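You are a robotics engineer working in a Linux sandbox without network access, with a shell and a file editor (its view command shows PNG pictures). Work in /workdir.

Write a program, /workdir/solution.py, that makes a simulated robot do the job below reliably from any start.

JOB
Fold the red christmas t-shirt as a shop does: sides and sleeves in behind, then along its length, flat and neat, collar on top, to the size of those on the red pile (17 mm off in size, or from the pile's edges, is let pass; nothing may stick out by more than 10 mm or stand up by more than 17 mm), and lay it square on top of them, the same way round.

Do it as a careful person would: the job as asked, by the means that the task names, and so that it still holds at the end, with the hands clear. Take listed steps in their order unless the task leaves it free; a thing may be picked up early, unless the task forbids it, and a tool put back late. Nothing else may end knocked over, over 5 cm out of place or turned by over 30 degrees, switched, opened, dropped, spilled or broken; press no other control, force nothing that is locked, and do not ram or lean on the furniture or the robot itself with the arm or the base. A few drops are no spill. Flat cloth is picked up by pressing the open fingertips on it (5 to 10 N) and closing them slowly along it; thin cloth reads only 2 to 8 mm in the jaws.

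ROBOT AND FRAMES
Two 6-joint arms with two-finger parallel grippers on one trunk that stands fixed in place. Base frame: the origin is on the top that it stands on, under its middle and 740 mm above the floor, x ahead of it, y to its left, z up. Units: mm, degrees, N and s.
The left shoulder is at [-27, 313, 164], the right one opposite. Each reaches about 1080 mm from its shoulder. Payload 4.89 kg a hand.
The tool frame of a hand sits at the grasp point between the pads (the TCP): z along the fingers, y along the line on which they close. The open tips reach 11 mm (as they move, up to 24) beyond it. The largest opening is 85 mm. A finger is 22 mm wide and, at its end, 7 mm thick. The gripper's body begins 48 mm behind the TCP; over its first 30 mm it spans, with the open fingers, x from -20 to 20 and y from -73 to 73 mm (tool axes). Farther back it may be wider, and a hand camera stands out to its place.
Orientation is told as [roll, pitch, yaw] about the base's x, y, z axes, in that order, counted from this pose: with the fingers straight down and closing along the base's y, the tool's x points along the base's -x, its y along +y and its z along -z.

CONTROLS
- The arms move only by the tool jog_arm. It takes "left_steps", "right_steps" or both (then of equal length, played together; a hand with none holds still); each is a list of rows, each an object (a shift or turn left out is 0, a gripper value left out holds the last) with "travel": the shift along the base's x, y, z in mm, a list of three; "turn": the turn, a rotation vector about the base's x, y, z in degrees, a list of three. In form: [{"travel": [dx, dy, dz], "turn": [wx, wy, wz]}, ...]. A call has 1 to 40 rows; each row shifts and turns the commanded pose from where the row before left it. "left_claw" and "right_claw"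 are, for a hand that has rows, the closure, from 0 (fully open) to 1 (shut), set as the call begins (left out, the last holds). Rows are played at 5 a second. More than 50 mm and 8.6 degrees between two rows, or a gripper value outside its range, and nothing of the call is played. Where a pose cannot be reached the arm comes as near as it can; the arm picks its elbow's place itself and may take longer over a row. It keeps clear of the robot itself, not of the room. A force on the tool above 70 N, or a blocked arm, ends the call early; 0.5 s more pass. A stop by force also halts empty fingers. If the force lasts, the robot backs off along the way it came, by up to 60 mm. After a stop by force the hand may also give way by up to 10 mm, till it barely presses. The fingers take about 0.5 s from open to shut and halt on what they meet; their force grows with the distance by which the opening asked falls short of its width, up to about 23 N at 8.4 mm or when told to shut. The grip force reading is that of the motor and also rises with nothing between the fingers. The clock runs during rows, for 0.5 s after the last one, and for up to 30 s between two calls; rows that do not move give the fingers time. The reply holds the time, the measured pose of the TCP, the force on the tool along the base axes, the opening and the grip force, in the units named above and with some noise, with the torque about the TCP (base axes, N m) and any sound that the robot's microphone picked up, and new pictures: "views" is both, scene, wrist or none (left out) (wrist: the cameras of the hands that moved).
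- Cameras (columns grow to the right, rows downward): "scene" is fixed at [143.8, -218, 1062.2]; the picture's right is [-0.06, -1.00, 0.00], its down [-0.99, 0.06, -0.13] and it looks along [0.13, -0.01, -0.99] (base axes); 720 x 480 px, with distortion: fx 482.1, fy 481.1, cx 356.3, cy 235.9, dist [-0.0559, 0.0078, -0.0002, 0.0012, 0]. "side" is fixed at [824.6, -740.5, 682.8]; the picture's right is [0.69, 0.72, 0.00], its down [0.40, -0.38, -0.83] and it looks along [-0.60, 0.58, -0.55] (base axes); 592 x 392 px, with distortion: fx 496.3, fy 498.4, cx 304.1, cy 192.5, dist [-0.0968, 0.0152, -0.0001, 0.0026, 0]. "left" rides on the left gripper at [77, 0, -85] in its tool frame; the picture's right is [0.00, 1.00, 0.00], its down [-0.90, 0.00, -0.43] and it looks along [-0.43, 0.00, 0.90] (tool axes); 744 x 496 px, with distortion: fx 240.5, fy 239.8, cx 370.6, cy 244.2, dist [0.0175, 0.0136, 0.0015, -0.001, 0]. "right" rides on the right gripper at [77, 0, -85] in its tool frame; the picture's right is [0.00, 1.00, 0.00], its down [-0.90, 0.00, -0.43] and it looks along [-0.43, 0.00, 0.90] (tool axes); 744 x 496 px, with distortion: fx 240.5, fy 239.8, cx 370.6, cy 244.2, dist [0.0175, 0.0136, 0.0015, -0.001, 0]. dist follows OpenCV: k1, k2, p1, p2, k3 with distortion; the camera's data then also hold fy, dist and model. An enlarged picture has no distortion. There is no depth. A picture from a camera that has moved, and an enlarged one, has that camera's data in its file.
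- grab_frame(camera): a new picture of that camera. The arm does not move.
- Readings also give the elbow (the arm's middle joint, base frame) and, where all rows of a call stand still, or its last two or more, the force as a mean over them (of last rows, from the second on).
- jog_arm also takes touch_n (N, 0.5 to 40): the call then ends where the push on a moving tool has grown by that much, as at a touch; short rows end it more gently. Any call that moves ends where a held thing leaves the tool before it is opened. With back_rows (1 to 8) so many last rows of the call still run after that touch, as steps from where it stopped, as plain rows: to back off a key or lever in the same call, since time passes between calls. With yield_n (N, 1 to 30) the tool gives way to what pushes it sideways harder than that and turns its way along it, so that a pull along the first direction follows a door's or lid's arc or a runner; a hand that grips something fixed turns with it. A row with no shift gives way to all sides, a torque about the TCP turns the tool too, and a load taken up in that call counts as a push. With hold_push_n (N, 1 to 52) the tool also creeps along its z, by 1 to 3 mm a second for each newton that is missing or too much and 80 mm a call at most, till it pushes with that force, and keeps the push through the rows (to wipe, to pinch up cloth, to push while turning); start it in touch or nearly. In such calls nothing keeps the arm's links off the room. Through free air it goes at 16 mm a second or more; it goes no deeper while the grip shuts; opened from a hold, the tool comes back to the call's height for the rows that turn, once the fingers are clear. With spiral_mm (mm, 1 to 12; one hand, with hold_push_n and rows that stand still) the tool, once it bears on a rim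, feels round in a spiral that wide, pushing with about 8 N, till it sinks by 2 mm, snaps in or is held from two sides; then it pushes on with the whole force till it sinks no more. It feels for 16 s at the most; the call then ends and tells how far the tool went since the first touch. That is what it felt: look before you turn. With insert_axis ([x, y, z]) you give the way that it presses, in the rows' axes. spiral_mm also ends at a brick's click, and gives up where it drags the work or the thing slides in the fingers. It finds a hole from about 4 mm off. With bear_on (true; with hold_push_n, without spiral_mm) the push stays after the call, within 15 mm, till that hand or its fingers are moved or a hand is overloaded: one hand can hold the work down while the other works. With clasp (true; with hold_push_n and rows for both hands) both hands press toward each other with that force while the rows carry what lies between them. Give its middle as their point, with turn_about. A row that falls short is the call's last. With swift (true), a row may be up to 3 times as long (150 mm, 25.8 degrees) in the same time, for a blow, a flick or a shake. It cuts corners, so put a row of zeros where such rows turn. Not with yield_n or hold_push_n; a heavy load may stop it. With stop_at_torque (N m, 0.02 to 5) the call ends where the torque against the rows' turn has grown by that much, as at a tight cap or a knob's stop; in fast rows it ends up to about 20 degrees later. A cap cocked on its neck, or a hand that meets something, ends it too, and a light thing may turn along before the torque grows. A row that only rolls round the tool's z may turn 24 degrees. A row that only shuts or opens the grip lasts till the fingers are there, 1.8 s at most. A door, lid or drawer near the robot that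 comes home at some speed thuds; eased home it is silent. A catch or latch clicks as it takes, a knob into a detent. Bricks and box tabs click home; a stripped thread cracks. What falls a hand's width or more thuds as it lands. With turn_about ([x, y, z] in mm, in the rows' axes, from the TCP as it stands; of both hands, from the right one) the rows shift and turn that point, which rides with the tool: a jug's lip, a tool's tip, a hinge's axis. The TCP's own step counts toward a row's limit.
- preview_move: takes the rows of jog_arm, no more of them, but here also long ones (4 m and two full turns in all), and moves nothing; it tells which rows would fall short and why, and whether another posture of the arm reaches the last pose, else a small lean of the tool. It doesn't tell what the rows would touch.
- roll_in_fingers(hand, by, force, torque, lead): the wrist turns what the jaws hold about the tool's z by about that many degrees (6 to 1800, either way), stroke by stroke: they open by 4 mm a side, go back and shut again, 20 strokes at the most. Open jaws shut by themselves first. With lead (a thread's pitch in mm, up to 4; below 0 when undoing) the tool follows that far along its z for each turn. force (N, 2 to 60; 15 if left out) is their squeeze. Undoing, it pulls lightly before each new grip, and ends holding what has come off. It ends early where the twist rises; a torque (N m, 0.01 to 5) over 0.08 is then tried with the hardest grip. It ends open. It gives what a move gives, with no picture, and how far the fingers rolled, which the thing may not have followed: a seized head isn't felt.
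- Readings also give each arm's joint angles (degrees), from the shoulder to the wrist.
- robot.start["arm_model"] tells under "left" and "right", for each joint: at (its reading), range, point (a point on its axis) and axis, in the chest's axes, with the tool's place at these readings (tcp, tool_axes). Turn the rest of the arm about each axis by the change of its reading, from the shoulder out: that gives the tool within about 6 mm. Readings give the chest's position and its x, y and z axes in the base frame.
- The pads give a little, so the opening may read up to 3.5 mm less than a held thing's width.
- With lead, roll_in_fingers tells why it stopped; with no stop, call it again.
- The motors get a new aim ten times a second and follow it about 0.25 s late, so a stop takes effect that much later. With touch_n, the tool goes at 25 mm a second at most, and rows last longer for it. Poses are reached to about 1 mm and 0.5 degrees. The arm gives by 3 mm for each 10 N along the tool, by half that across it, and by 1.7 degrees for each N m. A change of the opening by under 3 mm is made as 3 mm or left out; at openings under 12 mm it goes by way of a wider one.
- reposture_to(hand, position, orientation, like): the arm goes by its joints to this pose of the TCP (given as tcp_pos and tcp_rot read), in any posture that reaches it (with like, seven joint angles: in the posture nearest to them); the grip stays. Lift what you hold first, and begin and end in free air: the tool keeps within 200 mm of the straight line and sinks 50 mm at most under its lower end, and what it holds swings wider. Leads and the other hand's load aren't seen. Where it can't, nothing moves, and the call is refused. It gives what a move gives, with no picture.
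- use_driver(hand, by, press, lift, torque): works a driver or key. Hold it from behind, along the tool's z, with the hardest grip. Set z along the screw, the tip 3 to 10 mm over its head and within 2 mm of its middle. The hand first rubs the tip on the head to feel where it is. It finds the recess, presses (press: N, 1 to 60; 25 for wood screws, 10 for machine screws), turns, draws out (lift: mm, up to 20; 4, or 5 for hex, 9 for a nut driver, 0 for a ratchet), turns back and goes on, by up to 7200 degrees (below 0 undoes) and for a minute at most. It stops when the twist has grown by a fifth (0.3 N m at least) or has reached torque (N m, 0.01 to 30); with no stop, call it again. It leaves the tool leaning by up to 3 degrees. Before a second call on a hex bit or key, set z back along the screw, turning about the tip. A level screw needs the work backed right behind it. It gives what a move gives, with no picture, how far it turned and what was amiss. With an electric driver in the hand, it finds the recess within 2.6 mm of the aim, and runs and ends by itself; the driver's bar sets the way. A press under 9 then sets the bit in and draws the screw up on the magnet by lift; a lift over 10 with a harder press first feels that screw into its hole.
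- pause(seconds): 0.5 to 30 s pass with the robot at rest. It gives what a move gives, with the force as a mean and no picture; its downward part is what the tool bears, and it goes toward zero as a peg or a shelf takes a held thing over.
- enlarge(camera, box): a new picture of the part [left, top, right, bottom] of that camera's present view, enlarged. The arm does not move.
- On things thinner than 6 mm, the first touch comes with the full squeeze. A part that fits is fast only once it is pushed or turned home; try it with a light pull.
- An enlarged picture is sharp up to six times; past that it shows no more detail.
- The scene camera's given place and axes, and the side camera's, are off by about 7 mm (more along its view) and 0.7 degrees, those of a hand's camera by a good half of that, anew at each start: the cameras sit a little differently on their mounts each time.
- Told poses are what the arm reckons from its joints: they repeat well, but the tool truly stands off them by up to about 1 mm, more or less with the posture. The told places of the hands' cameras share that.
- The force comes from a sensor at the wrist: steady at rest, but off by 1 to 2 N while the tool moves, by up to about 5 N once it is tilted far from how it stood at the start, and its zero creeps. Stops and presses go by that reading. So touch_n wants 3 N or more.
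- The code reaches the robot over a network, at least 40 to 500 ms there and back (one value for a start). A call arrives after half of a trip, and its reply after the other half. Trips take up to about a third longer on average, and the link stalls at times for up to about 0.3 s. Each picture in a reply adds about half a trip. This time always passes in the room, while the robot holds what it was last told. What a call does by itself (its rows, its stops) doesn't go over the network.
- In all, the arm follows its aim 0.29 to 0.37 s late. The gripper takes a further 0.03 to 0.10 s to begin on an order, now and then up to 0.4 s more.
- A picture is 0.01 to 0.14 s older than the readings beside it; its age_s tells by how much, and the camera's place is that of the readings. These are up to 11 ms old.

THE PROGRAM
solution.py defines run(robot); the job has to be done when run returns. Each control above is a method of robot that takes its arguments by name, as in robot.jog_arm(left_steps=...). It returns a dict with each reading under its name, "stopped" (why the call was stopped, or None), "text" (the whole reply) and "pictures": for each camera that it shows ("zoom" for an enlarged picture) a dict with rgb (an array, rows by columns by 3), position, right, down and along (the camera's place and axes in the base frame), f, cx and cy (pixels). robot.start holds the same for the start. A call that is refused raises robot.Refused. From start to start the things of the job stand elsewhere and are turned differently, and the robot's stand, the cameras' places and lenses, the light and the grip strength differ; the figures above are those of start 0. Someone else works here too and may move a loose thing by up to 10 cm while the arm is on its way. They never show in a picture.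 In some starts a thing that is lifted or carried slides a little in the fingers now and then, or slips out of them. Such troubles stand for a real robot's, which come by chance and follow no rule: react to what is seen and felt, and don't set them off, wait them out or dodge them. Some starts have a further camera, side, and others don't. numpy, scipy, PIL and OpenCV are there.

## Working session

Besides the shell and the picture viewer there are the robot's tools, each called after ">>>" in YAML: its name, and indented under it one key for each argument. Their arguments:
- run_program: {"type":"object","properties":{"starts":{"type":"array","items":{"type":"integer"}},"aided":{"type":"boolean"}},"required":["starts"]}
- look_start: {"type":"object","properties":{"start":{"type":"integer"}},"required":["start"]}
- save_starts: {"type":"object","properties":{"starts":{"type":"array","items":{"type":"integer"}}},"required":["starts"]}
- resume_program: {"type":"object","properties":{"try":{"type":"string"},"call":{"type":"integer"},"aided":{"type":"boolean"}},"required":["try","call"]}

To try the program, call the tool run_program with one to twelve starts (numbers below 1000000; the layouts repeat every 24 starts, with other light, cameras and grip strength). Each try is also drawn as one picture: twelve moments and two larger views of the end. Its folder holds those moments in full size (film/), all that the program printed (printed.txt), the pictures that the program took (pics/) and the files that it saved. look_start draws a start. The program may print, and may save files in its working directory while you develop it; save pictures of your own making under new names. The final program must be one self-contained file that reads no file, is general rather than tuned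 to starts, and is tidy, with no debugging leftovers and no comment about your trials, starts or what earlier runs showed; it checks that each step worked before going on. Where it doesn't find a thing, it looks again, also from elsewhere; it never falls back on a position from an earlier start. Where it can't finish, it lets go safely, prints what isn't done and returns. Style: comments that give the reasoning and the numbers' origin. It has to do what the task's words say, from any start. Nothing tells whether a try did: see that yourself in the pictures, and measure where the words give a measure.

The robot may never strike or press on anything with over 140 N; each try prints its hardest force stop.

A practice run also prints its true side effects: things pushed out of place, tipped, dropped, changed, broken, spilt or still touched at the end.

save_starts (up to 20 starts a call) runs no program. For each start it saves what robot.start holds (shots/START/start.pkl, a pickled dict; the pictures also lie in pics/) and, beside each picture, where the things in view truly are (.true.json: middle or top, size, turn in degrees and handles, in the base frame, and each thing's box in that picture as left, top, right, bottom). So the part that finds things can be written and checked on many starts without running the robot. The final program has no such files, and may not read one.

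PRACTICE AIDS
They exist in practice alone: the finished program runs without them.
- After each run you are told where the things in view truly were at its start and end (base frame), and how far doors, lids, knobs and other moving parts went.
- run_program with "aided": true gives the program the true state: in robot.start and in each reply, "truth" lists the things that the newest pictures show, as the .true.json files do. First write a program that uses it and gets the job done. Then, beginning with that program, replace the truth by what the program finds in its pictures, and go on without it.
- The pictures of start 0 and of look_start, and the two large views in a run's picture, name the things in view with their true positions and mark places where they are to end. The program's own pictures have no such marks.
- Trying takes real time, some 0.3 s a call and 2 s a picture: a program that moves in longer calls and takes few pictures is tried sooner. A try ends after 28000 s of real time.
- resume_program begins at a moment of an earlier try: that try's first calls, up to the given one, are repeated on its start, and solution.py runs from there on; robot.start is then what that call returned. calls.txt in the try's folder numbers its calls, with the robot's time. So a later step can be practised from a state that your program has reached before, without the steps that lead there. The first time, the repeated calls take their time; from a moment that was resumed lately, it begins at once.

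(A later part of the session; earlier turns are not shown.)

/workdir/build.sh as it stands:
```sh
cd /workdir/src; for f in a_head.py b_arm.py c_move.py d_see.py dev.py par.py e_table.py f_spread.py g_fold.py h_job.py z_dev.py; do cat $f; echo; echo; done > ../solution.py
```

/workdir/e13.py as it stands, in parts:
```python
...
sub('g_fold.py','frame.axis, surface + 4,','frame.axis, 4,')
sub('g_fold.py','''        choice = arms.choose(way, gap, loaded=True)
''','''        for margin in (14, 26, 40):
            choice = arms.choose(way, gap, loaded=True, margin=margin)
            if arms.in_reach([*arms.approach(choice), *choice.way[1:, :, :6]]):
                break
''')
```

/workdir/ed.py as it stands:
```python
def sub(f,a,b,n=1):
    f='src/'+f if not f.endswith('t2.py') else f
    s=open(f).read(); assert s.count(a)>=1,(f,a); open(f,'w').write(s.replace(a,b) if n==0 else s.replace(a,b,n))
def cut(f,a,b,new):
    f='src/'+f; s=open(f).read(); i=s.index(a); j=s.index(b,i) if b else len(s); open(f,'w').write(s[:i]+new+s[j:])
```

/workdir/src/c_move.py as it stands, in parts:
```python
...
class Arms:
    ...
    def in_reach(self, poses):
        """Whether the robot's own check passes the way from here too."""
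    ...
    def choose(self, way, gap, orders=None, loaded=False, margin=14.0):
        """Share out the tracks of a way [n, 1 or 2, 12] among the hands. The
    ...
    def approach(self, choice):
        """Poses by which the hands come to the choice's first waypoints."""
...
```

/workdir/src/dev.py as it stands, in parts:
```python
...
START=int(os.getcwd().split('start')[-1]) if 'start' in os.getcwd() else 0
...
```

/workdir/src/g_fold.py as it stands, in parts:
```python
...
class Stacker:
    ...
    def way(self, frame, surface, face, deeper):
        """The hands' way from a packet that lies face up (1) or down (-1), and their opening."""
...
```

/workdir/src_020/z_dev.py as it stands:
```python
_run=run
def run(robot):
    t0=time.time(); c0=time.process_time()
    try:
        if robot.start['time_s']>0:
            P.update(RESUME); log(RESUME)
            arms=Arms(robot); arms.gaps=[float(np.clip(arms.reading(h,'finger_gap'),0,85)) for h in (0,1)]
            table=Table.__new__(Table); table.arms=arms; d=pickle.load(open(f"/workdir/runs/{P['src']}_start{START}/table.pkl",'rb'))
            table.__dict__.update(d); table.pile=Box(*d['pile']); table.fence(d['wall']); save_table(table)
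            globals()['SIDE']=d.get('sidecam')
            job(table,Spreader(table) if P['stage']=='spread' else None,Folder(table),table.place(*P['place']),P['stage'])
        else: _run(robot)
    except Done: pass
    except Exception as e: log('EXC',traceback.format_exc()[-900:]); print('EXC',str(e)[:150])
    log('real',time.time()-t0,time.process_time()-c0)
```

```bash
cd /workdir; cat src/e_table.py src/f_spread.py
```

```text
class Table:
    """The table's far end, the pile and the shirt, as the hand cameras show them."""

    def __init__(self, arms):
        self.arms, self.mounts = arms, np.zeros((2, 6))
        self.fence(520.0)           # room for a first look; the far side may be a wall
        views = [self.look(np.array([260.0, 110 * s]), 380, hand, 90 * s) for hand, s in ((0, 1), (1, -1))]
        self.find_end(views)
        self.top = 40.0             # a first guess at the pile's height
        self.search_pile(views)
        self.calibrate()
        self.measure_pile()

    def fence(self, wall):
        # A wall behind the robot is out of the cameras' sight; it can be no
        # nearer than the pole of the scene camera, which leans back to x = -205.
        self.wall = wall
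        self.arms.walls = [(np.array([1.0, 0, 0]), wall - 8), (np.array([-1.0, 0, 0]), 205.0)]

    def look(self, place, z, hand=None, yaw=0.0):
        """A picture of a place, with the fingertips at height z. A lean of 15
        degrees and this lead put the place in the middle of what the fingers
        leave free."""
        arms = self.arms
        hand = int(place[1] < 0) if hand is None else hand
        tips = np.minimum(place + heading(yaw) * (63 + 0.14 * z), (self.wall - 130, np.inf))
        goals = {hand: at(tips, z, yaw, 15 * heading(yaw), VIEWING)}
        if 1 - hand not in arms.holding:
            goals[1 - hand] = parked(1 - hand, np.clip(arms.poses[1 - hand, 3], -100, 100))
        arms.gaps[hand] = OPEN
        arms.play(arms.way_to({h: [goal] for h, goal in goals.items()}), rest=1)
        arms.read_back()
        return self.view(hand)

    def view(self, hand):
        """A picture from where that hand is now."""
        arms = self.arms
        picture = arms.robot.grab_frame(camera=HANDS[hand])["pictures"][HANDS[hand]]
        balls = np.concatenate([arm_shape(h, arms.poses[h], arms.gaps[h])[0] for h in (0, 1)] + [STAND_BALLS])
        # The radii hold a safety margin of about a fifth that hides nothing.
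        return View(picture, self.mounts[hand], balls, 0.8 * np.r_[BALL_RADIUS, BALL_RADIUS, STAND_RADIUS])

    def find_end(self, views):
        """The table ends where the colour steps most along x: at the dark foot
        of a wall, or at an edge beyond which the bluish floor shows."""
        part = (MAP[:, 0, 0] > 330)[:, None], np.abs(MAP[0, :, 1]) < 330
        part = np.ix_(np.flatnonzero(part[0]), np.flatnonzero(part[1])[::6])
        places, steps = MAP[part], []
        for view in views:
            rgb = view.map(0)[part]
            bare = view.shows(places.reshape(-1, 2), 0).reshape(places.shape[:2])
            bare = ndimage.binary_erosion(bare & (redness(rgb) < RED) & (rgb.min(-1) > 40), np.ones((9, 1)))
            step = ndimage.gaussian_filter1d(np.log(rgb + 5), 2, axis=0, order=1)
            steps.append(np.ma.masked_array(step, np.dstack([~bare] * 3)))
        steps = np.ma.concatenate(steps, 1)
        profile = np.ma.median(steps, axis=1).filled(0) * (steps.count(1) > 10)
        k = np.argmax(length(profile))
        red, _, blue = profile[max(k - 10, 0):k + 10].sum(0)
        self.end = places[k, 0, 0]
        # Blue gains about 18 % on red over an edge, and nothing on a wall.
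        self.fence(2000.0 if blue - red > 0.08 else self.end - 8)
        log("end", self.end, float(blue - red))  # DEV

    def search_pile(self, views):
        """Find the pile in these pictures, or else in pictures from elsewhere."""
        places = [np.array([x, y]) for x in (180.0, 380.0) for y in (250.0, -250.0)]
        while True:
            found = [f for f in (find_pile(view, self.top) for view in views) if f and f[0] > 0.55]
            if found:
                _, self.tree, self.pile = max(found, key=lambda f: f[0])
                return
            if not places:
                raise Trouble("the pile is not to be seen")
            views = [self.look(places.pop(0), 380)]

    def calibrate(self):
        """Both cameras look at the pile's tree from several sides. That gives
        the errors of their mounts, and the pile's height."""
        # Near the robot, the tree is hidden from some sides by an arm's shoulder.
        sights, inwards = [], -np.sign(self.tree[1])
        stations = ((90, 320, 0, 80), (0, 220, -60, 180), (0, 220, -60, -20), (-90, 320, 0, 80),
                    (0, 300, -120, 80), (45, 260, -40, 120), (-45, 260, -40, 120), (0, 380, -100, 0))
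        for hand in (0, 1):
            count = len(sights)
            for yaw, z, ahead, aside in stations:
                place = np.array([max(self.tree[0], 220) + ahead, self.tree[1] + inwards * aside])
                with contextlib.suppress(Trouble):
                    view = self.look(place, z, hand, yaw * (1, -1)[hand])
                    sights += [(hand, view.picture, np.array(view.pixels(tree, self.top)))
                               for tree in view.trees(self.top) if length(tree - self.tree) < 30
                               and view.shows(tree + 32 * heading(np.arange(0.0, 360, 45)), self.top).all()]
                if len(sights) >= count + 4:
                    break

        def misfit(x):
            # The mounts err by about 4 mm and 0.4 degrees; a tree is found to 0.5 px.
            mounts = x[3:].reshape(2, 6)
            errors = [(View(picture, mounts[hand]).pixels(x[:2], x[2]) - pixel) / 0.5 for hand, picture, pixel in sights]
            return np.concatenate(errors + [(x[:3] - start[:3]) / (30, 30, 10), (mounts / [3, 3, 3, 0.3, 0.3, 0.3]).ravel()])

        start = np.r_[self.tree, self.top, np.zeros(12)]
        best = optimize.least_squares(misfit, start, loss="soft_l1", f_scale=2).x
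        self.tree, self.top, self.mounts = best[:2], best[2], best[3:].reshape(2, 6)
        log("calib", len(sights), best, misfit(best)[:2 * len(sights)] / 2)  # DEV

    def measure_pile(self):
        """The pile's top, from straight above, where its sides don't show."""
        for _ in range(3):
            view = self.look(self.pile.origin + (10, 0), 300)
            found = find_pile(view, self.top)
            if not found or found[0] < 0.55:
                self.search_pile([])
                continue
            moved = length(found[2].origin - self.pile.origin)
            _, self.tree, self.pile = found
            patch = outlines(view.red(self.top) & filled(self.pile.corners(14)), 0)[0]
            if moved < 40 and view.shows(patch, self.top).mean() > 0.9:
                self.pile = Box(patch, self.pile.axis)
                break
        # The shirt is folded on the other side of the table, beyond `border`.
        self.side = -np.sign(self.pile.origin[1])
        self.border = (self.side * self.pile.corners()[:, 1]).max()
        log("pile", self.pile.origin, float(angle(self.pile.axis)) - 90, self.pile.size, self.top, self.tree, self.pile.local(self.tree))  # DEV
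        snap("pile", view, self.top, self.pile.origin, 160, [self.pile.corners()])  # DEV

    def place(self, x, out):
        """The place at x, `out` mm to the working side."""
        return np.array([x, self.side * out], float)

    def can_pinch(self, places):
        """Whether open fingers (22 mm either way) stay on the table and off the pile."""
        return np.all((self.pile.distance(places) > 32) & (places[..., 0] < self.end - 14))

    def resting_place(self):
        """Where the shirt is put down after trouble."""
        return self.place(min(320, self.end - 130), self.border + 230)

    def sight(self, view, z=CLOTH_Z, near=None):
        """The largest red patch beside the pile, or the one at a place; or None."""
        corners = self.pile.corners(8)
        corners = np.r_[view.onto(corners, self.top, z), view.onto(self.pile.corners(14), 0, z)]
        pile = filled(cv2.convexHull(np.float32(corners))[:, 0])
        red = view.red(z)
        loops = outlines(red & ~pile, 3000)
        if not loops:
            return None
        outline = loops[0] if near is None else max(loops, key=lambda loop: depth_in(loop, near))
        beside = outline + 7 * outward(outline)
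        column, row = np.clip(cells(beside), 0, np.array(red.shape[::-1]) - 1).T
        seen = view.shows(beside, z) & ~pile[row, column] & (outline[:, 0] < self.end - 3)
        return Sight(view, red, outline, seen)

    def shirt(self, place, z=380, edge_z=CLOTH_Z, name="shirt"):
        """Look at the shirt; again if it is elsewhere or partly out of sight."""
        elsewhere = [self.place(x, out) for x, out in ((280, 250), (280, -50), (280, -330), (80, 200))]
        for _ in range(6):
            sight = self.sight(self.look(place, z), edge_z)
            if sight is None:
                if not elsewhere:
                    break
                place, z = elsewhere.pop(0), 380
            elif sight.seen.all() or length(sight.middle - place) < 70:
                sight.name, sight.z = name, edge_z  # DEV
                return sight
            else:
                place = sight.middle
        raise Trouble("the shirt is not to be seen")
# ---------------------------------------------------------------------------
# Spreading the shirt: flat, face down, its hem towards the pile's side
# ---------------------------------------------------------------------------

SIDES = np.array([[-1, 1], [1, 1]])


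def both(places, z, yaws, lean=(0, 0), give=HOLDING):
    """Waypoints for two hands."""
    return np.array([at(place, height, yaw, lean, give)
                     for place, height, yaw in zip(places, np.broadcast_to(z, 2), np.broadcast_to(yaws, 2))])


def spanning(middle, direction, span):
    """Two places `span` apart, the second in that direction (degrees) from the first."""
    return middle + np.outer((-0.5, 0.5), span * heading(direction))


def closing(direction):
    """The yaw at which the jaws close along a direction."""
    return angle(direction) + 90


class Spreader:
    """A heap is opened in steps. Held up by a tip, its lowest point is another
    corner; laid out between those two, it shows further corners; and laid out
    by the corners of its hem, it comes to lie flat."""

    def __init__(self, table):
        self.table, self.arms = table, table.arms
        self.layouts, self.tries = self.find_layouts(), 0
        self.forget()

    def forget(self):
        # For each end just let go: where it lies, and where it would lie if taut.
        # Between the ends and the robot the cloth is bunched up, till `flat_from`.
        self.ends, self.flat_from = [], -np.inf

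    def spread(self, place):
        """Gives the sight of the shirt as it lies ready for folding."""
        table, last, failures = self.table, None, 0
        self.forget()
        for _ in range(P["lays"]):
            if self.arms.reply["time_s"] > P["tmax"]: raise Done  # DEV
            sight = table.shirt(place)
            sight.fit((self.flat_from, table.end), sight.guesses())
            on_table = sight.frame(*PATTERN.T)[:, 0] < table.end - 12
            trunk = on_table & ((PATTERN[:, 1] < 220) | (np.abs(PATTERN[:, 0]) < 105))
            flat = self.flat_from < 0 and sight.agreement(on_table) > 0.55
            log("ready?", sight.agreement(trunk), sight.agreement(on_table), sight.frame.origin, float(angle(sight.frame.axis)), sight.print_shows(sight.frame))  # DEV
            if flat and sight.agreement(trunk) > 0.75 and self.lies_right(sight):
                return sight
            hem = self.flat_hem(sight) if flat else sight.hem()
            sleeves, tips = self.sleeves(sight), self.tips(sight)
            log("spread", sight.agreement(slice(None)), flat, hem is not None, [c is not None for c in sleeves])  # DEV
            self.forget()
            try:
                if hem is not None and failures < 3:
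                    last, place = "hem", self.lay_by_hem(sight, hem, flat, 4 * failures)
                elif all(sleeves) and last != "sleeves" and not failures:
                    # What one lay by the sleeves did not open, a second one won't.
                    last, place = "sleeves", self.lay_by_sleeves(sleeves)
                else:
                    last, place = "tail", self.lay_by_tail(tips)
                failures = 0
            except Trouble as why:
                print("Trying again:", why)
                log("TROUBLE", why, traceback.extract_tb(why.__traceback__)[1:][-4:])  # DEV
                failures, place = failures + 1, sight.middle if isinstance(why, Missed) else table.resting_place()
                self.arms.set_down(place)
        raise Trouble("the shirt does not come to lie flat")

    def lies_right(self, sight):
        frame = sight.frame
        off = length(frame.origin - self.layouts[1].origin)
        return (not sight.print_shows(frame) and frame.axis[1] * self.table.side > 0.9
                and (off < 30 or off < 70 and can_fold(self.table, frame)))

    @staticmethod
    def flat_hem(sight):
        """The hem's corners; one that hangs over the table's edge is taken from the pattern."""
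        tips = [sight.farthest(sight.frame(*unit(local - (0, 200))) - sight.frame.origin, sight.frame(*local), 50)
                for local in SIDES * HEM_CORNER]
        return np.array([tip[0] if tip else sight.frame(*local) for tip, local in zip(tips, SIDES * HEM_CORNER)])

    def sleeves(self, sight):
        """The sleeves' tips. One counts if it lies flat, or if a hand has just let it go."""
        tips = [None, None]
        for k, local in enumerate(SIDES * SLEEVE_TIP if sight.agreement(slice(None)) > 0.22 else ()):
            place = sight.frame(*local)
            if place[0] > self.flat_from:
                tips[k] = sight.corner(local)
            for end, taut in self.ends if tips[k] is None else ():
                if abs(taut[1] - place[1]) < 60 and -50 < taut[0] - place[0] < 180:
                    tips[k] = sight.farthest(unit(end - sight.middle), end, 60)
        return [tip if tip and self.table.pile.distance(tip[0] + 12 * tip[1]) > 32 else None for tip in tips]

    def tips(self, sight):
        """Tips to hang the shirt from, the most promising first."""
        tips = [tip for tip in sight.tips() if self.table.can_pinch(tip[0] + 12 * tip[1])]
        if self.flat_from > 0:
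            # What hung lowest between the hands is a corner that neither held.
            apex = sight.farthest(np.array([1.0, 0]), sight.middle, 400)
            flat = [sight.corner(local) for local in SIDES * HEM_CORNER if sight.frame(*local)[0] > self.flat_from]
            return [tip for tip in flat + [apex] if tip and self.table.can_pinch(tip[0] + 12 * tip[1])][:1] + tips

        # From the collar both hem corners hang equally low and would be caught
        # together; of a heap's two ends, the blunter is less likely the collar.
        def bluntness(tip):
            return (filled(sight.outline) & (length(MAP - tip[0]) < 45)).sum()

        tips = sorted(tips[:2], key=bluntness, reverse=True) + tips[2:4]
        self.tries += 1     # after a try that led nowhere, another tip comes first
        return [tips[k] for k in np.roll(np.arange(len(tips)), 1 - self.tries)]

    def lay_by_tail(self, tips):
        """Hang the shirt from one tip, trail it over the table, and take its tail too."""
        table, arms = self.table, self.arms
        holder, outwards = int(table.side < 0), table.place(0, 1)
        x, out = min(380, table.end - 100, table.wall - 180), table.border + 120
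        for tip, inward in tips:
            with contextlib.suppress(Trouble):
                choice = arms.choose([[at(tip + 12 * inward, z, closing(inward), give=give)]
                                      for z, give in ((0, PINCHING), (130, ALOFT))], 40, [(holder,)])
                log("tip", tip, inward)  # DEV
                arms.pinch(choice, -inward, 2)
                break
        else:
            raise Trouble("no tip of the shirt is in reach")
        yaw = 90 if arms.poses[holder, 3] > 0 else -90
        # The shirt's longest diagonal is 525 mm. The tail is dragged a little,
        # so that corners which hang at different lengths come apart.
        arms.move({holder: [arms.here(holder, (0, 0, 130), ALOFT)] + [
            at(table.place(x, out + far), z, yaw, give=ALOFT)
            for far, z in ((0, 540), (20, 490), (120, 400), (250, 320), (380, 260))]})
        for bite in (7, 13, 18):
            arms.check_hold()
            tail = table.sight(table.look(table.place(x - 30, out + 40), 280, 1 - holder))
            if tail: snap("tail", tail.view, 3, table.place(x, out + 100), 200)  # DEV
            # Nearer to the holding hand the cloth is in the air.
            tail = tail and tail.farthest(-outwards, table.place(x, out + 30), 200)
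            if not tail or not table.can_pinch(tail[0] + bite * tail[1]):
                raise Trouble("the shirt's tail is not to be seen")
            tip, inward = tail
            log("tail", tip, inward)  # DEV
            with contextlib.suppress(Missed):
                arms.pinch(arms.choose([[at(tip + bite * inward, 0, closing(inward), give=PINCHING)]], 32, [(1 - holder,)]), -inward)
                break
        else:
            raise Trouble("the shirt's tail can't be caught")
        span = length(arms.poses[0, :3] - arms.poses[1, :3]) - 15
        places = spanning(self.hanging_place(), -90, span)
        yaws = np.floor(arms.poses[:, 3] / 180) * 180 + 90
        arms.follow([[arms.here(h, (0, 0, 100 * (h != holder)), ALOFT) for h in (0, 1)],
                     both(places, 380, yaws, give=ALOFT)])
        # Only a diagonal is this long; the other sleeve then hangs 312 mm below it.
        span = arms.stretch(540)
        return self.lay_towards_robot(span, 312 if span > 480 else 270)

    def lay_by_sleeves(self, sleeves):
        tips, inward = (np.array(v) for v in zip(*sleeves))
        grasps = tips + 12 * inward
        grasps[:, 0] = np.minimum(grasps[:, 0], self.table.end - 22)
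        middle, direction, span = grasps.mean(0), angle(grasps[1] - grasps[0]), length(grasps[1] - grasps[0]) - 30
        turn = (-direction) % 180 - 90
        yaws = closing(inward)
        last_yaws = np.floor((yaws + turn) / 180) * 180 + 90
        way = [both(grasps, 0, yaws, give=PINCHING), both(spanning(middle, direction, span), 150, yaws, give=ALOFT)]
        way += [both(spanning(middle + t * (self.hanging_place() - middle), direction + t * turn, span),
                     380, yaws + t * (last_yaws - yaws), give=ALOFT) for t in (0.5, 1)]
        choice = self.arms.choose(way, 36, [(0, 1) if grasps[0, 1] > grasps[1, 1] else (1, 0)])
        self.arms.pinch(choice, -inward)
        self.arms.follow(choice.way[1:])
        return self.lay_towards_robot(self.arms.stretch(540), SLEEVE_TIP[1] + 8)

    def hanging_place(self):
        return self.table.place(min(400, self.table.wall - 130), self.table.border + 215)

    def lay_towards_robot(self, span, depth):
        """Draw the shirt, which hangs `depth` below the hands, over the table
        so that its lower edge lies flat."""
        table, arms = self.table, self.arms
        out, yaws, span = table.border + 215, arms.poses[:, 3], span - 12
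        far, last_span = min(table.end - 48, table.wall - 110, 510), min(span - 50, 300)
        # The outer hand has to keep 205 mm from the base of its arm.
        beside = max(BASES[0, 1] - (out + last_span / 2), 0)
        near = max(BASES[0, 0] + np.sqrt(max(205 ** 2 - beside ** 2, 0)), 185) + 15
        # Trailing cloth sags so that each mm of height costs about 0.68 mm of
        # its length. The hands stop pulling where its edge has come to `far`.
        last_z = np.clip((depth - (far - near)) / 0.68, 45, 260)
        way = [both(spanning(table.place(x, out), -90, apart), z, yaws, give=ALOFT)
               for x, z, apart in ((far + 30, 370, span), (far + 30, 310, span),
                                   ((far + near) / 2, (310 + last_z) / 2, span - 10),
                                   (near, last_z, min(span - 30, 380)), (near - 15, 22, last_span))]
        arms.follow(way)
        self.ends = list(zip(way[-1][:, :2], spanning(table.place(near - 15, out), -90, span + 40)))
        self.flat_from = near + 10
        log("laid", float(near), float(far), float(last_z))  # DEV
        arms.release(gap=25)
        return table.place((far + near) / 2 - 30, out)

    def find_layouts(self):
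        """Where the shirt shall lie, its hem beside the pile: first with both
        hem corners on the table, then as much farther out as folding needs."""
        table = self.table
        out, layouts = max(table.border + 28, -110), []
        for x in np.arange(min(table.end - 178, table.wall - 280, 330), min(table.wall - 230, 390), 15):
            # The collar touches down far enough out to pass the nearest arm's shoulder.
            layouts.append(Frame(table.place(x, out), table.place(min(x + 100, 410, table.wall - 195) - x, 455)))
            if can_fold(table, layouts[-1], 8):
                break
        log("layouts", layouts[0].origin, layouts[-1].origin, layouts[-1].axis)  # DEV
        return layouts[0], layouts[-1]

    def lay_by_hem(self, sight, hem, flat, deeper):
        """Hang the shirt from its hem and draw it over the table, face down if that can be told."""
        table, arms, gap, bite = self.table, self.arms, P["hgap"], P["hbite"] + deeper
        frame = sight.frame if flat else Frame(hem.mean(0), across(hem[1] - hem[0]))
        grasps = hem + bite * frame.axis + np.outer((13, -13), frame.right)
        grasps[:, 0] = np.minimum(grasps[:, 0], table.end - 20)
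        if not table.can_pinch(grasps):
            raise Trouble("the hem lies too near the pile")
        held = bite + gap / 2
        middle, direction = grasps.mean(0), angle(grasps[1] - grasps[0])
        span = min(length(grasps[1] - grasps[0]), 2 * HEM_CORNER[0] - 26)
        goal, axis = self.layouts[int(flat)].origin, self.layouts[int(flat)].axis
        # The collar touches down 470 mm from the hem's place and is then drawn a little.
        top, yaw = goal + 490 * axis, closing(frame.axis)
        lifted = middle + 100 * frame.axis

        def rising(turn):
            return [both(grasps, 0, yaw, give=PINCHING),
                    both(spanning(middle + 50 * frame.axis, direction, span - 20), 150, yaw, give=ALOFT)] + [
                both(spanning(lifted + t * (top - lifted), direction + share * turn, span - 20), z, yaw + share * turn, give=ALOFT)
                for t, share, z in ((0.1, 0.25, 400), (0.3, 0.6, 450), (0.65, 0.9, 450))]

        def laying(direction, span, yaws):
            # The hem's edge ends `held` beyond the fingertips.
            return [both(spanning(goal + (held + far) * axis, direction, span), z, yaws, -lean * axis, give)
                    for far, z, lean, give in ((465, 440, 25, ALOFT), (465, 395, 25, ALOFT), (340, 340, 25, ALOFT),
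                                               (170, 190, 20, ALOFT), (50, 50, 12, ALOFT), (0, 8, 7, HOLDING))]

        # Drawn with its trunk trailing as it now lies, the shirt keeps its upper
        # face up; after half a turn more it shows the other. Till it lies flat
        # the print may be covered, and a much easier way is then preferred.
        keep = wrap(angle(axis) - angle(frame.axis))
        worth = (1000 if flat else 10) * (1 if sight.print_shows(frame) else -1)
        choices = []
        for turn, bonus in ((keep, -worth), (keep - 180, worth), (keep + 180, worth)):
            # The arm on the working side ends at the nearer corner, or the arms would cross.
            order = (0, 1) if (heading(direction + turn)[0] > 0) == (table.side > 0) else (1, 0)
            try:
                if abs(turn) < (215 if flat else 150):
                    choice = arms.choose(rising(turn) + laying(direction + turn, span, yaw + turn), gap, [order])
                    choices.append((choice.cost - bonus, turn, choice))
            except Trouble:
                continue
        if not choices:
            raise Trouble("the hem is out of reach")
        _, turn, choice = min(choices, key=lambda c: c[0])
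        log("hem", float(keep), float(turn), worth, choice.hands, goal, axis)  # DEV

        def spanned(way, span):
            way = way.copy()
            way[..., :2] = way[..., :2].mean(1, keepdims=True) + unit(way[..., :2] - way[:, ::-1, :2]) * span / 2
            return way

        arms.pinch(choice, -frame.axis)
        arms.follow([*choice.way[1:5], *spanned(choice.way[5:6], span - 20)])
        span = arms.stretch(2 * HEM_CORNER[0]) - 8
        arms.follow(spanned(choice.way[6:], span), step=35)
        # The leading finger's corner is 22 mm from the hand's middle, and must not touch the pile.
        strokes = np.arange(0, held + 21, 5.0)
        free = table.pile.distance(arms.poses[arms.holding, None, :2] - np.outer(strokes, axis)) > 32
        log("wipes", np.max(strokes * free.cumprod(1), axis=1))  # DEV
        arms.release(np.outer(np.max(strokes * free.cumprod(1), axis=1), -axis), 25)
        return goal + 210 * axis
```

```bash
cd /workdir; cat src/g_fold.py src/h_job.py src/z_dev.py
```

```text
# ---------------------------------------------------------------------------
# Folding
# ---------------------------------------------------------------------------

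def edge(sight, frame, side, rows):
    """How far from the frame's middle line the outline runs on one side (+1 or -1), at some w."""
    u, w = frame.local(sight.outline).T
    return np.array([np.max(side * u[np.abs(w - row) < 4], initial=0) for row in rows])


def ends(sight, frame, columns):
    """The least and the greatest w of the outline, at some u."""
    u, w = frame.local(sight.outline).T
    crossings = [w[np.abs(u - column) < 6] for column in columns]
    if min(map(len, crossings)) < 2:
        raise Trouble("the shirt has an odd shape")
    return np.array([(some.min(), some.max()) for some in crossings]).T


def straight(rows, values):
    """The straight line through most of the values, as a function of w."""
    slope, offset = stats.theilslopes(values, rows, method="joint")[:2]
    return lambda w: offset + slope * np.asarray(w, float)


def pulled(frame, side, rows, pulls):
    """The frame after its middle line was drawn to one side by `pulls` at two rows."""
    first, second = frame(side * pulls, rows)
    axis = unit(second - first)
    return Frame(first - rows[0] * axis, axis)


# A side is held at the hem's corner and at the shoulder seam, a little beyond
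# the trunk's width: the sleeve then hangs down outside and comes to lie on the flap.
SIDE_HOLDS = np.array([[HEM_CORNER[0] - 11, 10.0], [178.0, 361.0]])
SIDE_ROWS, SIDE_GAP = SIDE_HOLDS[:, 1], 30.0


def can_fold(table, frame, spare=0.0):
    """Whether the hands reach the near side of a shirt that lies there. A hand
    has to lean by 23 degrees at 160 mm from its base, and by more straight ahead of it."""
    corner, seam = frame(*(SIDE_HOLDS * (-np.sign(frame.right[0]), 1)).T)
    base = table.place(*BASES[0, :2])
    return length(seam - base) > 162 + spare + 0.3 * max(abs(seam[1]) - 360, 0) and length(corner) > 125


def persist(step, *args):
    """Repeat a step, each time with a deeper bite, while the fingers miss the cloth."""
    for deeper in (0, 4, 8):
        try:
            return step(*args, deeper)
        except Missed as why:
            print("Trying again:", why)
            log("TROUBLE", why, traceback.extract_tb(why.__traceback__)[1:][-4:])  # DEV
    raise Trouble("the cloth can't be caught")


class Folder:
    """Folds the shirt that lies face down."""

    def __init__(self, table, sight):
        self.table, self.arms, self.sight = table, table.arms, sight
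        self.near = -int(np.sign(sight.frame.right[0]))

    def fold_sides(self):
        """Gives the frame of the strip that is left."""
        table = self.table
        width = table.pile.size[0] + P["width"]
        self.slide_out()
        self.look_again(persist(self.fold_side, self.near, width / 2 + P["first"], (0, 0)))
        self.slide_in()
        frame, rows = self.sight.frame, np.arange(30, 390, 8.0)
        first = straight(rows, edge(self.sight, frame, self.near, rows))(SIDE_ROWS)
        log("first", first)  # DEV
        if np.abs(first - width / 2).max() > 28:
            raise Trouble("the first fold lies too far from its line")
        # Far enough from the arms' bases for the hands to reach the collar later.
        x = min(345, table.end - 105, table.wall - 255)
        pulls = x - frame(0, np.array([10.0, 295.0]))[:, 0]
        return persist(self.fold_side, -self.near, width - first + P["second"], pulls)

    def look_again(self, expected):
        """Find the shirt near where it is expected, by the trunk's far half."""
        self.sight = sight = self.table.shirt(expected(-self.near * 30, 215), 340, name="half")
        sight.fit((-np.inf, self.table.end), [expected])
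        if sight.agreement((PATTERN[:, 0] * self.near < 60) & (PATTERN[:, 1] < 220)) < 0.3:
            raise Trouble("the shirt has shifted")
        log("half", sight.frame.local(expected.origin), float(wrap(angle(sight.frame.axis) - angle(expected.axis))), edge(sight, sight.frame, self.near, np.arange(10, 400, 32)))  # DEV

    def slide_out(self):
        """Draw the flat shirt away from the robot, if its near side is out of reach."""
        table, frame, rows = self.table, self.sight.frame, np.array([60.0, 350.0])
        if can_fold(table, frame, -12):
            return
        for pull in range(20, 100, 10):
            pulls = np.array([0.7, 1]) * pull
            if can_fold(table, pulled(frame, -self.near, rows, pulls)):
                break
        u = np.minimum(min(table.end - 20, table.wall - 70) - frame(0, rows)[:, 0] - pulls, 130)
        self.slide(-self.near, u, rows, pulls)

    def slide_in(self):
        """Draw the half-folded shirt towards the robot, if its far side is out of reach."""
        table, frame, rows = self.table, self.sight.frame, np.array([60.0, 310.0])
        beyond = frame(-self.near * (SIDE_HOLDS[:, 0] + 22), SIDE_ROWS)[:, 0] - min(table.end - 8, table.wall - 55)
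        if beyond.max() > 8:
            # The collar's end may gain on the hem till the shirt lies square.
            pulls = np.maximum([max(beyond[0], beyond[1] - np.ptp(SIDE_ROWS) * max(frame.axis[0], 0)), beyond[1]], 10)
            u = np.minimum(edge(self.sight, frame, self.near, rows), table.pile.size[0] / 2) - 20
            self.slide(self.near, u, rows, np.interp(rows, SIDE_ROWS, pulls + 5))

    def slide(self, side, u, rows, pulls):
        """Press the shut fingers on two places and draw the shirt along."""
        arms, frame = self.arms, self.sight.frame
        goal = pulled(frame, side, rows, pulls)
        yaw, turn = closing(frame.axis), wrap(angle(goal.axis) - angle(frame.axis))
        log("slide", side, pulls, u)  # DEV
        choice = arms.choose([both(frame(side * u, rows), 0, yaw, give=PINCHING),
                              both(goal(side * u, rows), 0, yaw + turn, give=PINCHING)], 0)
        arms.press(choice, 1)
        last = choice.way[-1].copy()
        last[:, 2] = arms.poses[:, 2] + [lowest(pose, 0) for pose in last] - [lowest(pose, 0) for pose in arms.poses]
        arms.move({h: [last[h]] for h in (0, 1)}, step=12)
        arms.shift({0: (0, 0, 50), 1: (0, 0, 50)})
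        self.look_again(goal)

    def fold_side(self, side, lines, pulls, deeper):
        """Take one side, draw it out by `pulls` and turn it over, so that the
        fold's outside comes to u = lines. Gives the frame in which the shirt then lies."""
        if deeper:
            self.look_again(self.sight.frame)
        arms, sight, frame = self.arms, self.sight, self.sight.frame
        u = np.array([np.median(edge(sight, frame, side, row + np.array([-6, 2, 10]))) for row in SIDE_ROWS]) - 11
        u = np.minimum(u - (deeper, 0), (np.inf, SIDE_HOLDS[1, 0]))
        u -= np.maximum(frame(side * u, SIDE_ROWS)[:, 0] - (self.table.end - 20), 0)
        # Closing drags the cloth outwards by most of the inner finger's way.
        goal = pulled(frame, side, SIDE_ROWS, np.maximum(pulls, (11, 8)))
        turn = wrap(angle(goal.axis) - angle(frame.axis))

        def choice_at(twist):
            # The jaws at the seam are twisted from across the shirt towards the seam's own line.
            jaws, rows = heading(np.array([0.0, -twist])), SIDE_ROWS - (0, deeper + twist / 9)
            held_u, held_w = (np.c_[u, rows] - SIDE_GAP / 2 * jaws).T
            yaw, flap = closing(frame(side * jaws[:, 0], jaws[:, 1]) - frame.origin), held_u - lines
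            way = [both(frame(side * u, rows), 0, yaw, give=PINCHING), both(frame(side * (u + 4), held_w), 14, yaw)]
            # The flap rolls over in a low arc, drawn 6 mm longer to keep it smooth.
            way += [both(goal(side * (lines + out * flap - 5 * (out < -0.5)), held_w + (0, 6)),
                         z + up * np.minimum(0.8 * flap, 75), yaw + turn)
                    for out, z, up in ((1, 14, 0), (0.5, 10, 0.7), (-0.1, 10, 1), (-0.7, 12, 0.5), (-1, 9, 0))]
            return arms.choose(way, SIDE_GAP)

        # A hand can lean only across its jaws' line, so near its base it needs that twist.
        choices = []
        for twist in (0, 25, 45, 60):
            with contextlib.suppress(Trouble):
                choices.append((choice_at(twist), twist))
                if choices[-1][0].cost < 4:
                    break
        if not choices:
            raise Trouble("a side of the shirt is out of reach")
        choice, twist = min(choices, key=lambda found: found[0].cost + found[1] / 15)
        log("side", side, twist, np.array(lines), u, np.array(pulls, float), goal.origin, float(angle(goal.axis)), choice.way[0, :, :6])  # DEV
        arms.pinch(choice, side * frame.right)
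        arms.follow(choice.way[1:], step=25)
        arms.release(-35 * side * goal.right)
        return goal

    def fold_length(self, frame, deeper):
        """Lay the hem on the shoulders. Gives the frame of the packet (at its
        fold, towards the collar) and the w at which the hem then lies."""
        table, arms, gap, bite = self.table, self.arms, 34, 12 + deeper
        sight = table.shirt(frame(0, 215), 300, 6.0, "strip")
        snap_sight(sight)  # DEV
        side_zoom(arms, "strip", frame(0, 290), 150)  # DEV
        box = Box(sight.outline, frame.axis)
        frame, rows = Frame(box(0, -box.size[1] / 2), box.axis), np.arange(14, 390, 8.0)
        left, right = (edge(sight, frame, side, rows) for side in (-1, 1))
        log("strip", box.size, left[::4], right[::4], ends(sight, frame, (-78, 78)))  # DEV
        if P["stop"] == "strip": raise Done  # DEV
        if abs(box.size[0] - table.pile.size[0]) > P["loose"]:
            raise Trouble("the sides are not folded to the pile's width")
        # The strip may be a little bent; the collar's half gives the packet its line.
        hem_middle = frame(np.median((right - left)[:5]) / 2, 0)
        frame = pulled(frame, 1, rows[[0, -1]], straight(rows[22:], (right - left)[22:] / 2)(rows[[0, -1]]))
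        columns = np.array([-68.0, 68.0])
        grasps = frame.local(hem_middle)[0] + columns
        held = ends(sight, frame, grasps)[0] + bite + gap / 2
        shoulders, model = ends(sight, frame, (-75, 75))[1].mean(), frame.local(sight.outline)
        # The edge in the jaws curls back, so the hem ends where the fingers land. That is near
        # enough to the shoulders to be caught with them, and as near as may be to
        # where the packet gets the pile's length; the fold's roundness adds 7 mm to it.
        landing = 2 * (model[:, 1].max() + 7 - table.pile.size[1] - P["longer"]) - held.mean()
        landing = np.clip(landing, shoulders - 22, shoulders - P["lnear"])
        line = (held.mean() + landing) / 2
        flap = line - held
        # Drawn towards the pile's side, the collar comes away from the arm's base.
        pull = min(table.side * frame(0, shoulders)[1] - 250, table.side * frame(0, line)[1] - table.border - 75)
        pull = max(pull, gap / 2 + 8)
        low, yaw = table.top + 25 if pull > 40 else 25, closing(frame.axis)

        def arc(goal, points):
            return [both(goal(1.03 * columns, line + out * flap), z, yaw) for out, z in points]

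        goal, descent = Frame(frame(0, -pull), frame.axis), ((0.8, 65), (1, 20))
        choice = arms.choose([both(frame(grasps, held - gap / 2), 0, yaw, give=PINCHING),
                              both(frame(grasps, held - gap / 2 + 4), low, yaw)]
                             + arc(goal, ((-1 + 0.002 * low, low), (-0.4, 115), (0.3, 115), *descent)), gap)
        arms.pinch(choice, -frame.axis, 2)
        arms.follow(choice.way[1:-2], step=30, rest=1)
        # Half way over, the hand camera shows where the pull has left the collar.
        collar = table.sight(table.view(int(table.side < 0)), 6.0, goal(0, 370))
        last = choice.way[-2:].copy()
        if collar:
            part = model[:, 1] > shoulders - 90
            found = collar.settle(model, goal, part)
            share = (collar.compare(model, found)[2][part] < 6).mean()
            snap("arc", collar.view, 6.0, goal(0, 300), 200, [goal(*model.T)], [(p, (0, 255, 0)) for p in found(*model[part].T)])  # DEV
            log("arc", pull, landing, shoulders, share, goal.local(found(0, 400)), float(wrap(angle(found.axis) - angle(goal.axis))))  # DEV
            if share > 0.4:
                last[..., :2], goal = found(*np.moveaxis(goal.local(last[..., :2]), -1, 0)), found
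        arms.follow(last, step=30)
        arms.release(P["lwipe"] * goal.axis)
        return Frame(goal(0, line - 7), goal.axis), landing - line + 7


class Stacker:
    """Lays the folded packet on the pile."""

    def __init__(self, table):
        self.table, self.arms = table, table.arms
        self.size = self.collar = self.hem = None

    def lay(self, frame, hem, deeper):
        """Measure the packet where it was folded, and turn it over on to the pile."""
        table = self.table
        sight = table.shirt(frame(0, 115), 250, 14.0, "packet")
        snap_sight(sight)  # DEV
        side_zoom(self.arms, "packet", frame(0, 115), 150)  # DEV
        box = Box(sight.outline, frame.axis)
        frame = Frame(box(0, -box.size[1] / 2), box.axis)
        self.size, self.hem = box.size, hem
        self.collar = ends(sight, frame, self.columns())[1]
        log("packet", box.size, self.collar, hem, *(edge(sight, frame, s, np.arange(10, 200, 32)) for s in (-1, 1)))  # DEV
        if P["stop"] == "packet": raise Done  # DEV
        if np.abs(box.size - table.pile.size).max() > P["loose"]:
            raise Trouble("the packet is not of the pile's size")
        self.carry(frame, 0, -1, deeper)
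        self.collar = self.collar[::-1]

    def columns(self):
        return np.array([-1, 1]) * (self.size[0] / 2 - 17)

    def way(self, frame, surface, face, deeper):
        """The hands' way from a packet that lies face up (1) or down (-1), and their opening."""
        table, pile, columns = self.table, self.table.pile, self.columns()
        # One finger stands 8 mm off the packet's end, the other well inside both its halves.
        held = np.minimum(self.collar, self.hem - 8) - 24 - deeper
        gap = min((self.collar + 8 - held).max(), 80)
        hang, shut = held.mean(), held + (0 if P["sweep"] else gap / 2)
        goal = Frame(pile(0, -self.size[1] / 2), pile.axis)
        turn, yaw = wrap(angle(face * pile.axis) - angle(frame.axis)), closing(frame.axis)
        direction, span = angle(np.diff(frame(columns, held), axis=0)[0]), np.ptp(columns)
        over, high = frame(0, 60), table.top + hang + 50
        way = [both(frame(columns, held + gap / 2), surface, yaw, P["pol"] * frame.axis, PINCHING)]
        way += [both(frame(columns, w), z, yaw, give=give) for w, z, give in (
            (shut - 10, surface + 60, HOLDING), (held - 70, surface + 170, ALOFT), (held - hang + 60, high, ALOFT))]
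        way += [both(spanning((over + goal(0, -10)) / 2, direction + turn / 2, span), high, yaw + turn / 2, give=ALOFT)]
        way += [both(goal(face * 1.03 * columns, held - hang + w), table.top + z, yaw + turn, give=ALOFT if z > 80 else HOLDING)
                for w, z in ((-P["drag"], hang + 45), (-P["drag"], hang - 5), (0.25 * hang, 0.8 * hang),
                             (0.7 * hang, 0.42 * hang), (hang + P["over"], P["endz"]))]
        return way, gap

    def carry(self, frame, surface, face, deeper):
        """Take the packet by its corners at the collar, through all its layers,
        so that it hangs closed; then lay it face up on the pile, fold first."""
        arms = self.arms
        way, gap = self.way(frame, surface, face, deeper)
        for margin in (14, 26, 40):
            choice = arms.choose(way, gap, loaded=True, margin=margin)
            if arms.in_reach([*arms.approach(choice), *choice.way[1:, :, :6]]):
                break
        # Both halves together read 6.5 mm or more, and 5.5 as they hang; one half reads under 4.5.
        arms.pinch(choice, frame.axis, 4, P["sweep"], P["pleast"])
        arms.play(choice.way[1:4, :, :6], step=35, rest=2)
        wrists(arms, "lift")  # DEV
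        arms.check_hold(P["hleast"])
        arms.play(choice.way[4:6, :, :6], step=35, rest=2)
        arms.check_hold(P["hleast"])
        arms.play(choice.way[6:, :, :6], step=25)
        arms.release(P["pwipe"] * self.table.pile.axis, P["prel"])

    def inspect(self):
        table, pile = self.table, self.table.pile
        view, z = table.look(pile.origin + (10, 0), 300), table.top + 12
        outline = max(outlines(view.red(z), 3000), key=lambda loop: depth_in(loop, pile.origin))
        local = pile.local(outline)
        excess = np.r_[-local.min(0), local.max(0)] - np.tile(pile.size / 2, 2)
        trees = [pile.local(tree) - pile.local(table.tree) for tree in view.trees(table.top + 22)]
        log("inspect", excess, np.array(trees))  # DEV
        snap("final", view, table.top + 14, pile.origin, 160, [pile.corners(4)])  # DEV
        log_truth(table)  # DEV
        side_zoom(table.arms, "final", (*table.pile.origin, 50), 150)  # DEV
        return Box(outline, pile.axis), excess
# ---------------------------------------------------------------------------
# The job
# ---------------------------------------------------------------------------

def job(table, spreader, place):
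    sight = spreader.spread(place)
    if P["stop"] == "flat": raise Done  # DEV
    folder, stacker = Folder(table, sight), Stacker(table)
    frame, hem = persist(folder.fold_length, folder.fold_sides())
    table.measure_pile()
    persist(stacker.lay, frame, hem)
    box, excess = stacker.inspect()
    if P["relay"] and excess.max() < 25:
        frame = Frame(box(0, -stacker.size[1] / 2), box.axis)
        persist(stacker.carry, frame, table.top, 1)
        stacker.inspect()


def run(robot):
    arms = Arms(robot)
    table = Table(arms)
    save_table(table)  # DEV
    spreader = Spreader(table)
    place = table.place(260, 110)
    for _ in range(P["attempts"]):
        try:
            job(table, spreader, place)
            return
        except Trouble as why:
            print("Trouble:", why)
            log("TROUBLE", why, traceback.extract_tb(why.__traceback__)[1:][-4:])  # DEV
            place = table.resting_place()
            arms.set_down(place)
PILES={3:(154,201,117),10:(119,-204,-63),12:(277,292,75),15:(131,-200,-81),17:(110,-215,-88),22:(126,-223,-105),0:(128,219,116),1:(194,184,114),2:(264,175,86),4:(217,195,62),5:(209,-223,-64),6:(308,364,91),7:(218,152,65),8:(145,-207,-95),9:(134,-227,-90),11:(197,-207,-83),13:(176,-175,-72),14:(251,-272,-74),16:(267,-276,-99),18:(90,-170,-90),19:(297,217,88),20:(264,-224,-70),21:(282,212,102),23:(264,-119,-109)}
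ENDS={3:454,12:453,22:658,4:408,13:553,9:606,10:616,15:602,17:612,18:606}
def survey(robot):
    arms=Arms(robot); t=Table.__new__(Table); t.arms=arms; t.mounts=np.zeros((2,6))
    q=PILES[LAY]; p=dict(centre=q,yaw=q[2])
    f=Frame(p['centre'][:2],heading(p['yaw']+90.)); t.pile=Box(f(*(FOLDED/2*[[-1,-1],[1,-1],[1,1],[-1,1]]).T),f.axis); t.top=40.
    t.side=-np.sign(f.origin[1]); t.border=(t.side*t.pile.corners()[:,1]).max(); t.end=ENDS.get(LAY,450 if t.side<0 else 657); t.fence(2000. if t.side<0 else t.end-8.)
    log('PILE',LAY,p['centre'],p['yaw'])
    s=Stacker(t); s.size=np.array([185.,224]); s.collar=np.array([208.,208]); s.hem=205.
    frame=Frame(t.place(min(345,t.end-105,t.wall-255),max(t.border+68,40)),t.place(0,1))
    way,gap=s.way(frame,0,-1,0); way[0][:,2]=90; way[1][:,2]=100; good=None
    for margin in (14,20,26,40):
        try: c=arms.choose(way,gap,loaded=True,margin=margin)
        except Trouble as e: log('M',margin,'none'); continue
        ap=arms.approach(c); ok=[arms.in_reach([*ap,*c.way[1:n,:,:6]]) for n in (10,)]
        log('M',margin,ok,c.cost,c.way[6,:,:6],c.way[9,:,:6])
        if margin==14: good=c
    c=good; arms.play(arms.approach(c))
    for n in range(1,10):
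        arms.play(c.way[n:n+1,:,:6],gaps={0:6,1:6}); 
        off=[arms.reading(h,'tcp_pos')-tcp_frame(c.way[n,h,:6])[0] for h in (0,1)]; log('step',n,np.array(off))
        if n<9: arms.in_reach(c.way[n+1:,:,:6])
_run=run
def run(robot):
    t0=time.time(); c0=time.process_time()
    try:
        if P['survey']: survey(robot)
        else: _run(robot)
    except Done: pass
    except Exception as e: log('EXC',traceback.format_exc()[-900:]); print('EXC',str(e)[:150])
    log('real',time.time()-t0,time.process_time()-c0)
```

```bash
cd /workdir; cat > src/par.py <<'E'
P=dict(lays=14,attempts=2,tmax=380,stop='',loose=45,hgap=28,hbite=8,width=3,first=-4,second=-7,longer=2,lnear=3,lwipe=50,
 sweep=1,pol=6,drag=10,over=8,endz=14,pwipe=60,prel=30,pleast=5.5,hleast=4.5,relay=1,survey=0)
S0=dict(sweep=0,over=12,endz=12)
VARS={k:S0 for k in (0,2,5,13,19,23)}
P.update(VARS.get(START,{}))
E
python3 - <<'E'
from ed import *
sub('src/g_fold.py','''        for margin in (14, 26, 40):
            choice = arms.choose(way, gap, loaded=True, margin=margin)
            if arms.in_reach([*arms.approach(choice), *choice.way[1:, :, :6]]):
                break
''','''        choice = arms.choose(way, gap, loaded=True)
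        for margin in (26, 40):
            with contextlib.suppress(Trouble):
                if arms.in_reach([*arms.approach(choice), *choice.way[1:, :, :6]]):
                    break
                choice = arms.choose(way, gap, loaded=True, margin=margin)
''')
E
sh build.sh; cat dry.sh; timeout 250 sh dry.sh 20 2>&1 | tail -5; nproc
```

```text
for k in "$@"; do echo $k; done | OMP_NUM_THREADS=1 xargs -P2 -I{} python3 t2.py {} 2>&1 | grep -E "^([0-9]+ t|EXC|Trou|  File|[A-Za-z]+Error)" | cut -c1-400
20 t 230.8 real 19.3 19.1 ['0.05 [0]', '0.0 [1]', '7.9 [10]', '15.5 [10]', '8.6 [10]', '6.6 [10]', '5.8 [10]', '0.47 [10]', '1.99 [01]', '24.9 [10]', '25.3 [01] '] layouts [330, -70.9] [330, -70.9] [0.17, 0.98] side -1 45 89.8 [150.4, 178] [0, 0] [319.2, -69] 79.5 [[216, 311, 0, -55, 10, -12], [184, -35, 0, -100, 0, 0]] side 1 0 [88.7, 88.1] [149.5, 178] [23.1, -29] [343.2, -73.4] 81.9 [[561, 253,
2Traceback (most recent call last):
  File "<stdin>", line 2, in <module>
  File "/workdir/ed.py", line 3, in sub
    s=open(f).read(); assert s.count(a)>=1,(f,a); open(f,'w').write(s.replace(a,b) if n==0 else s.replace(a,b,n))
      ~~~~^^^
FileNotFoundError: [Errno 2] No such file or directory: 'src/src/g_fold.py'
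```

```bash
cd /workdir; python3 - <<'E'
from ed import *
sub('g_fold.py','''        for margin in (14, 26, 40):
            choice = arms.choose(way, gap, loaded=True, margin=margin)
            if arms.in_reach([*arms.approach(choice), *choice.way[1:, :, :6]]):
                break
''','''        choice = arms.choose(way, gap, loaded=True)
        for margin in (26, 40):
            with contextlib.suppress(Trouble):
                if arms.in_reach([*arms.approach(choice), *choice.way[1:, :, :6]]):
                    break
                choice = arms.choose(way, gap, loaded=True, margin=margin)
''')
E
sh build.sh; timeout 250 sh dry.sh 20 2>&1 | tail -5 | cut -c1-200
```

```text
20 t 230.8 real 19.7 19.6 ['0.05 [0]', '0.0 [1]', '7.9 [10]', '15.5 [10]', '8.6 [10]', '6.6 [10]', '5.8 [10]', '0.47 [10]', '1.99 [01]', '24.9 [10]', '25.3 [01] '] layouts [330, -70.9] [330, -70.9] [0
```

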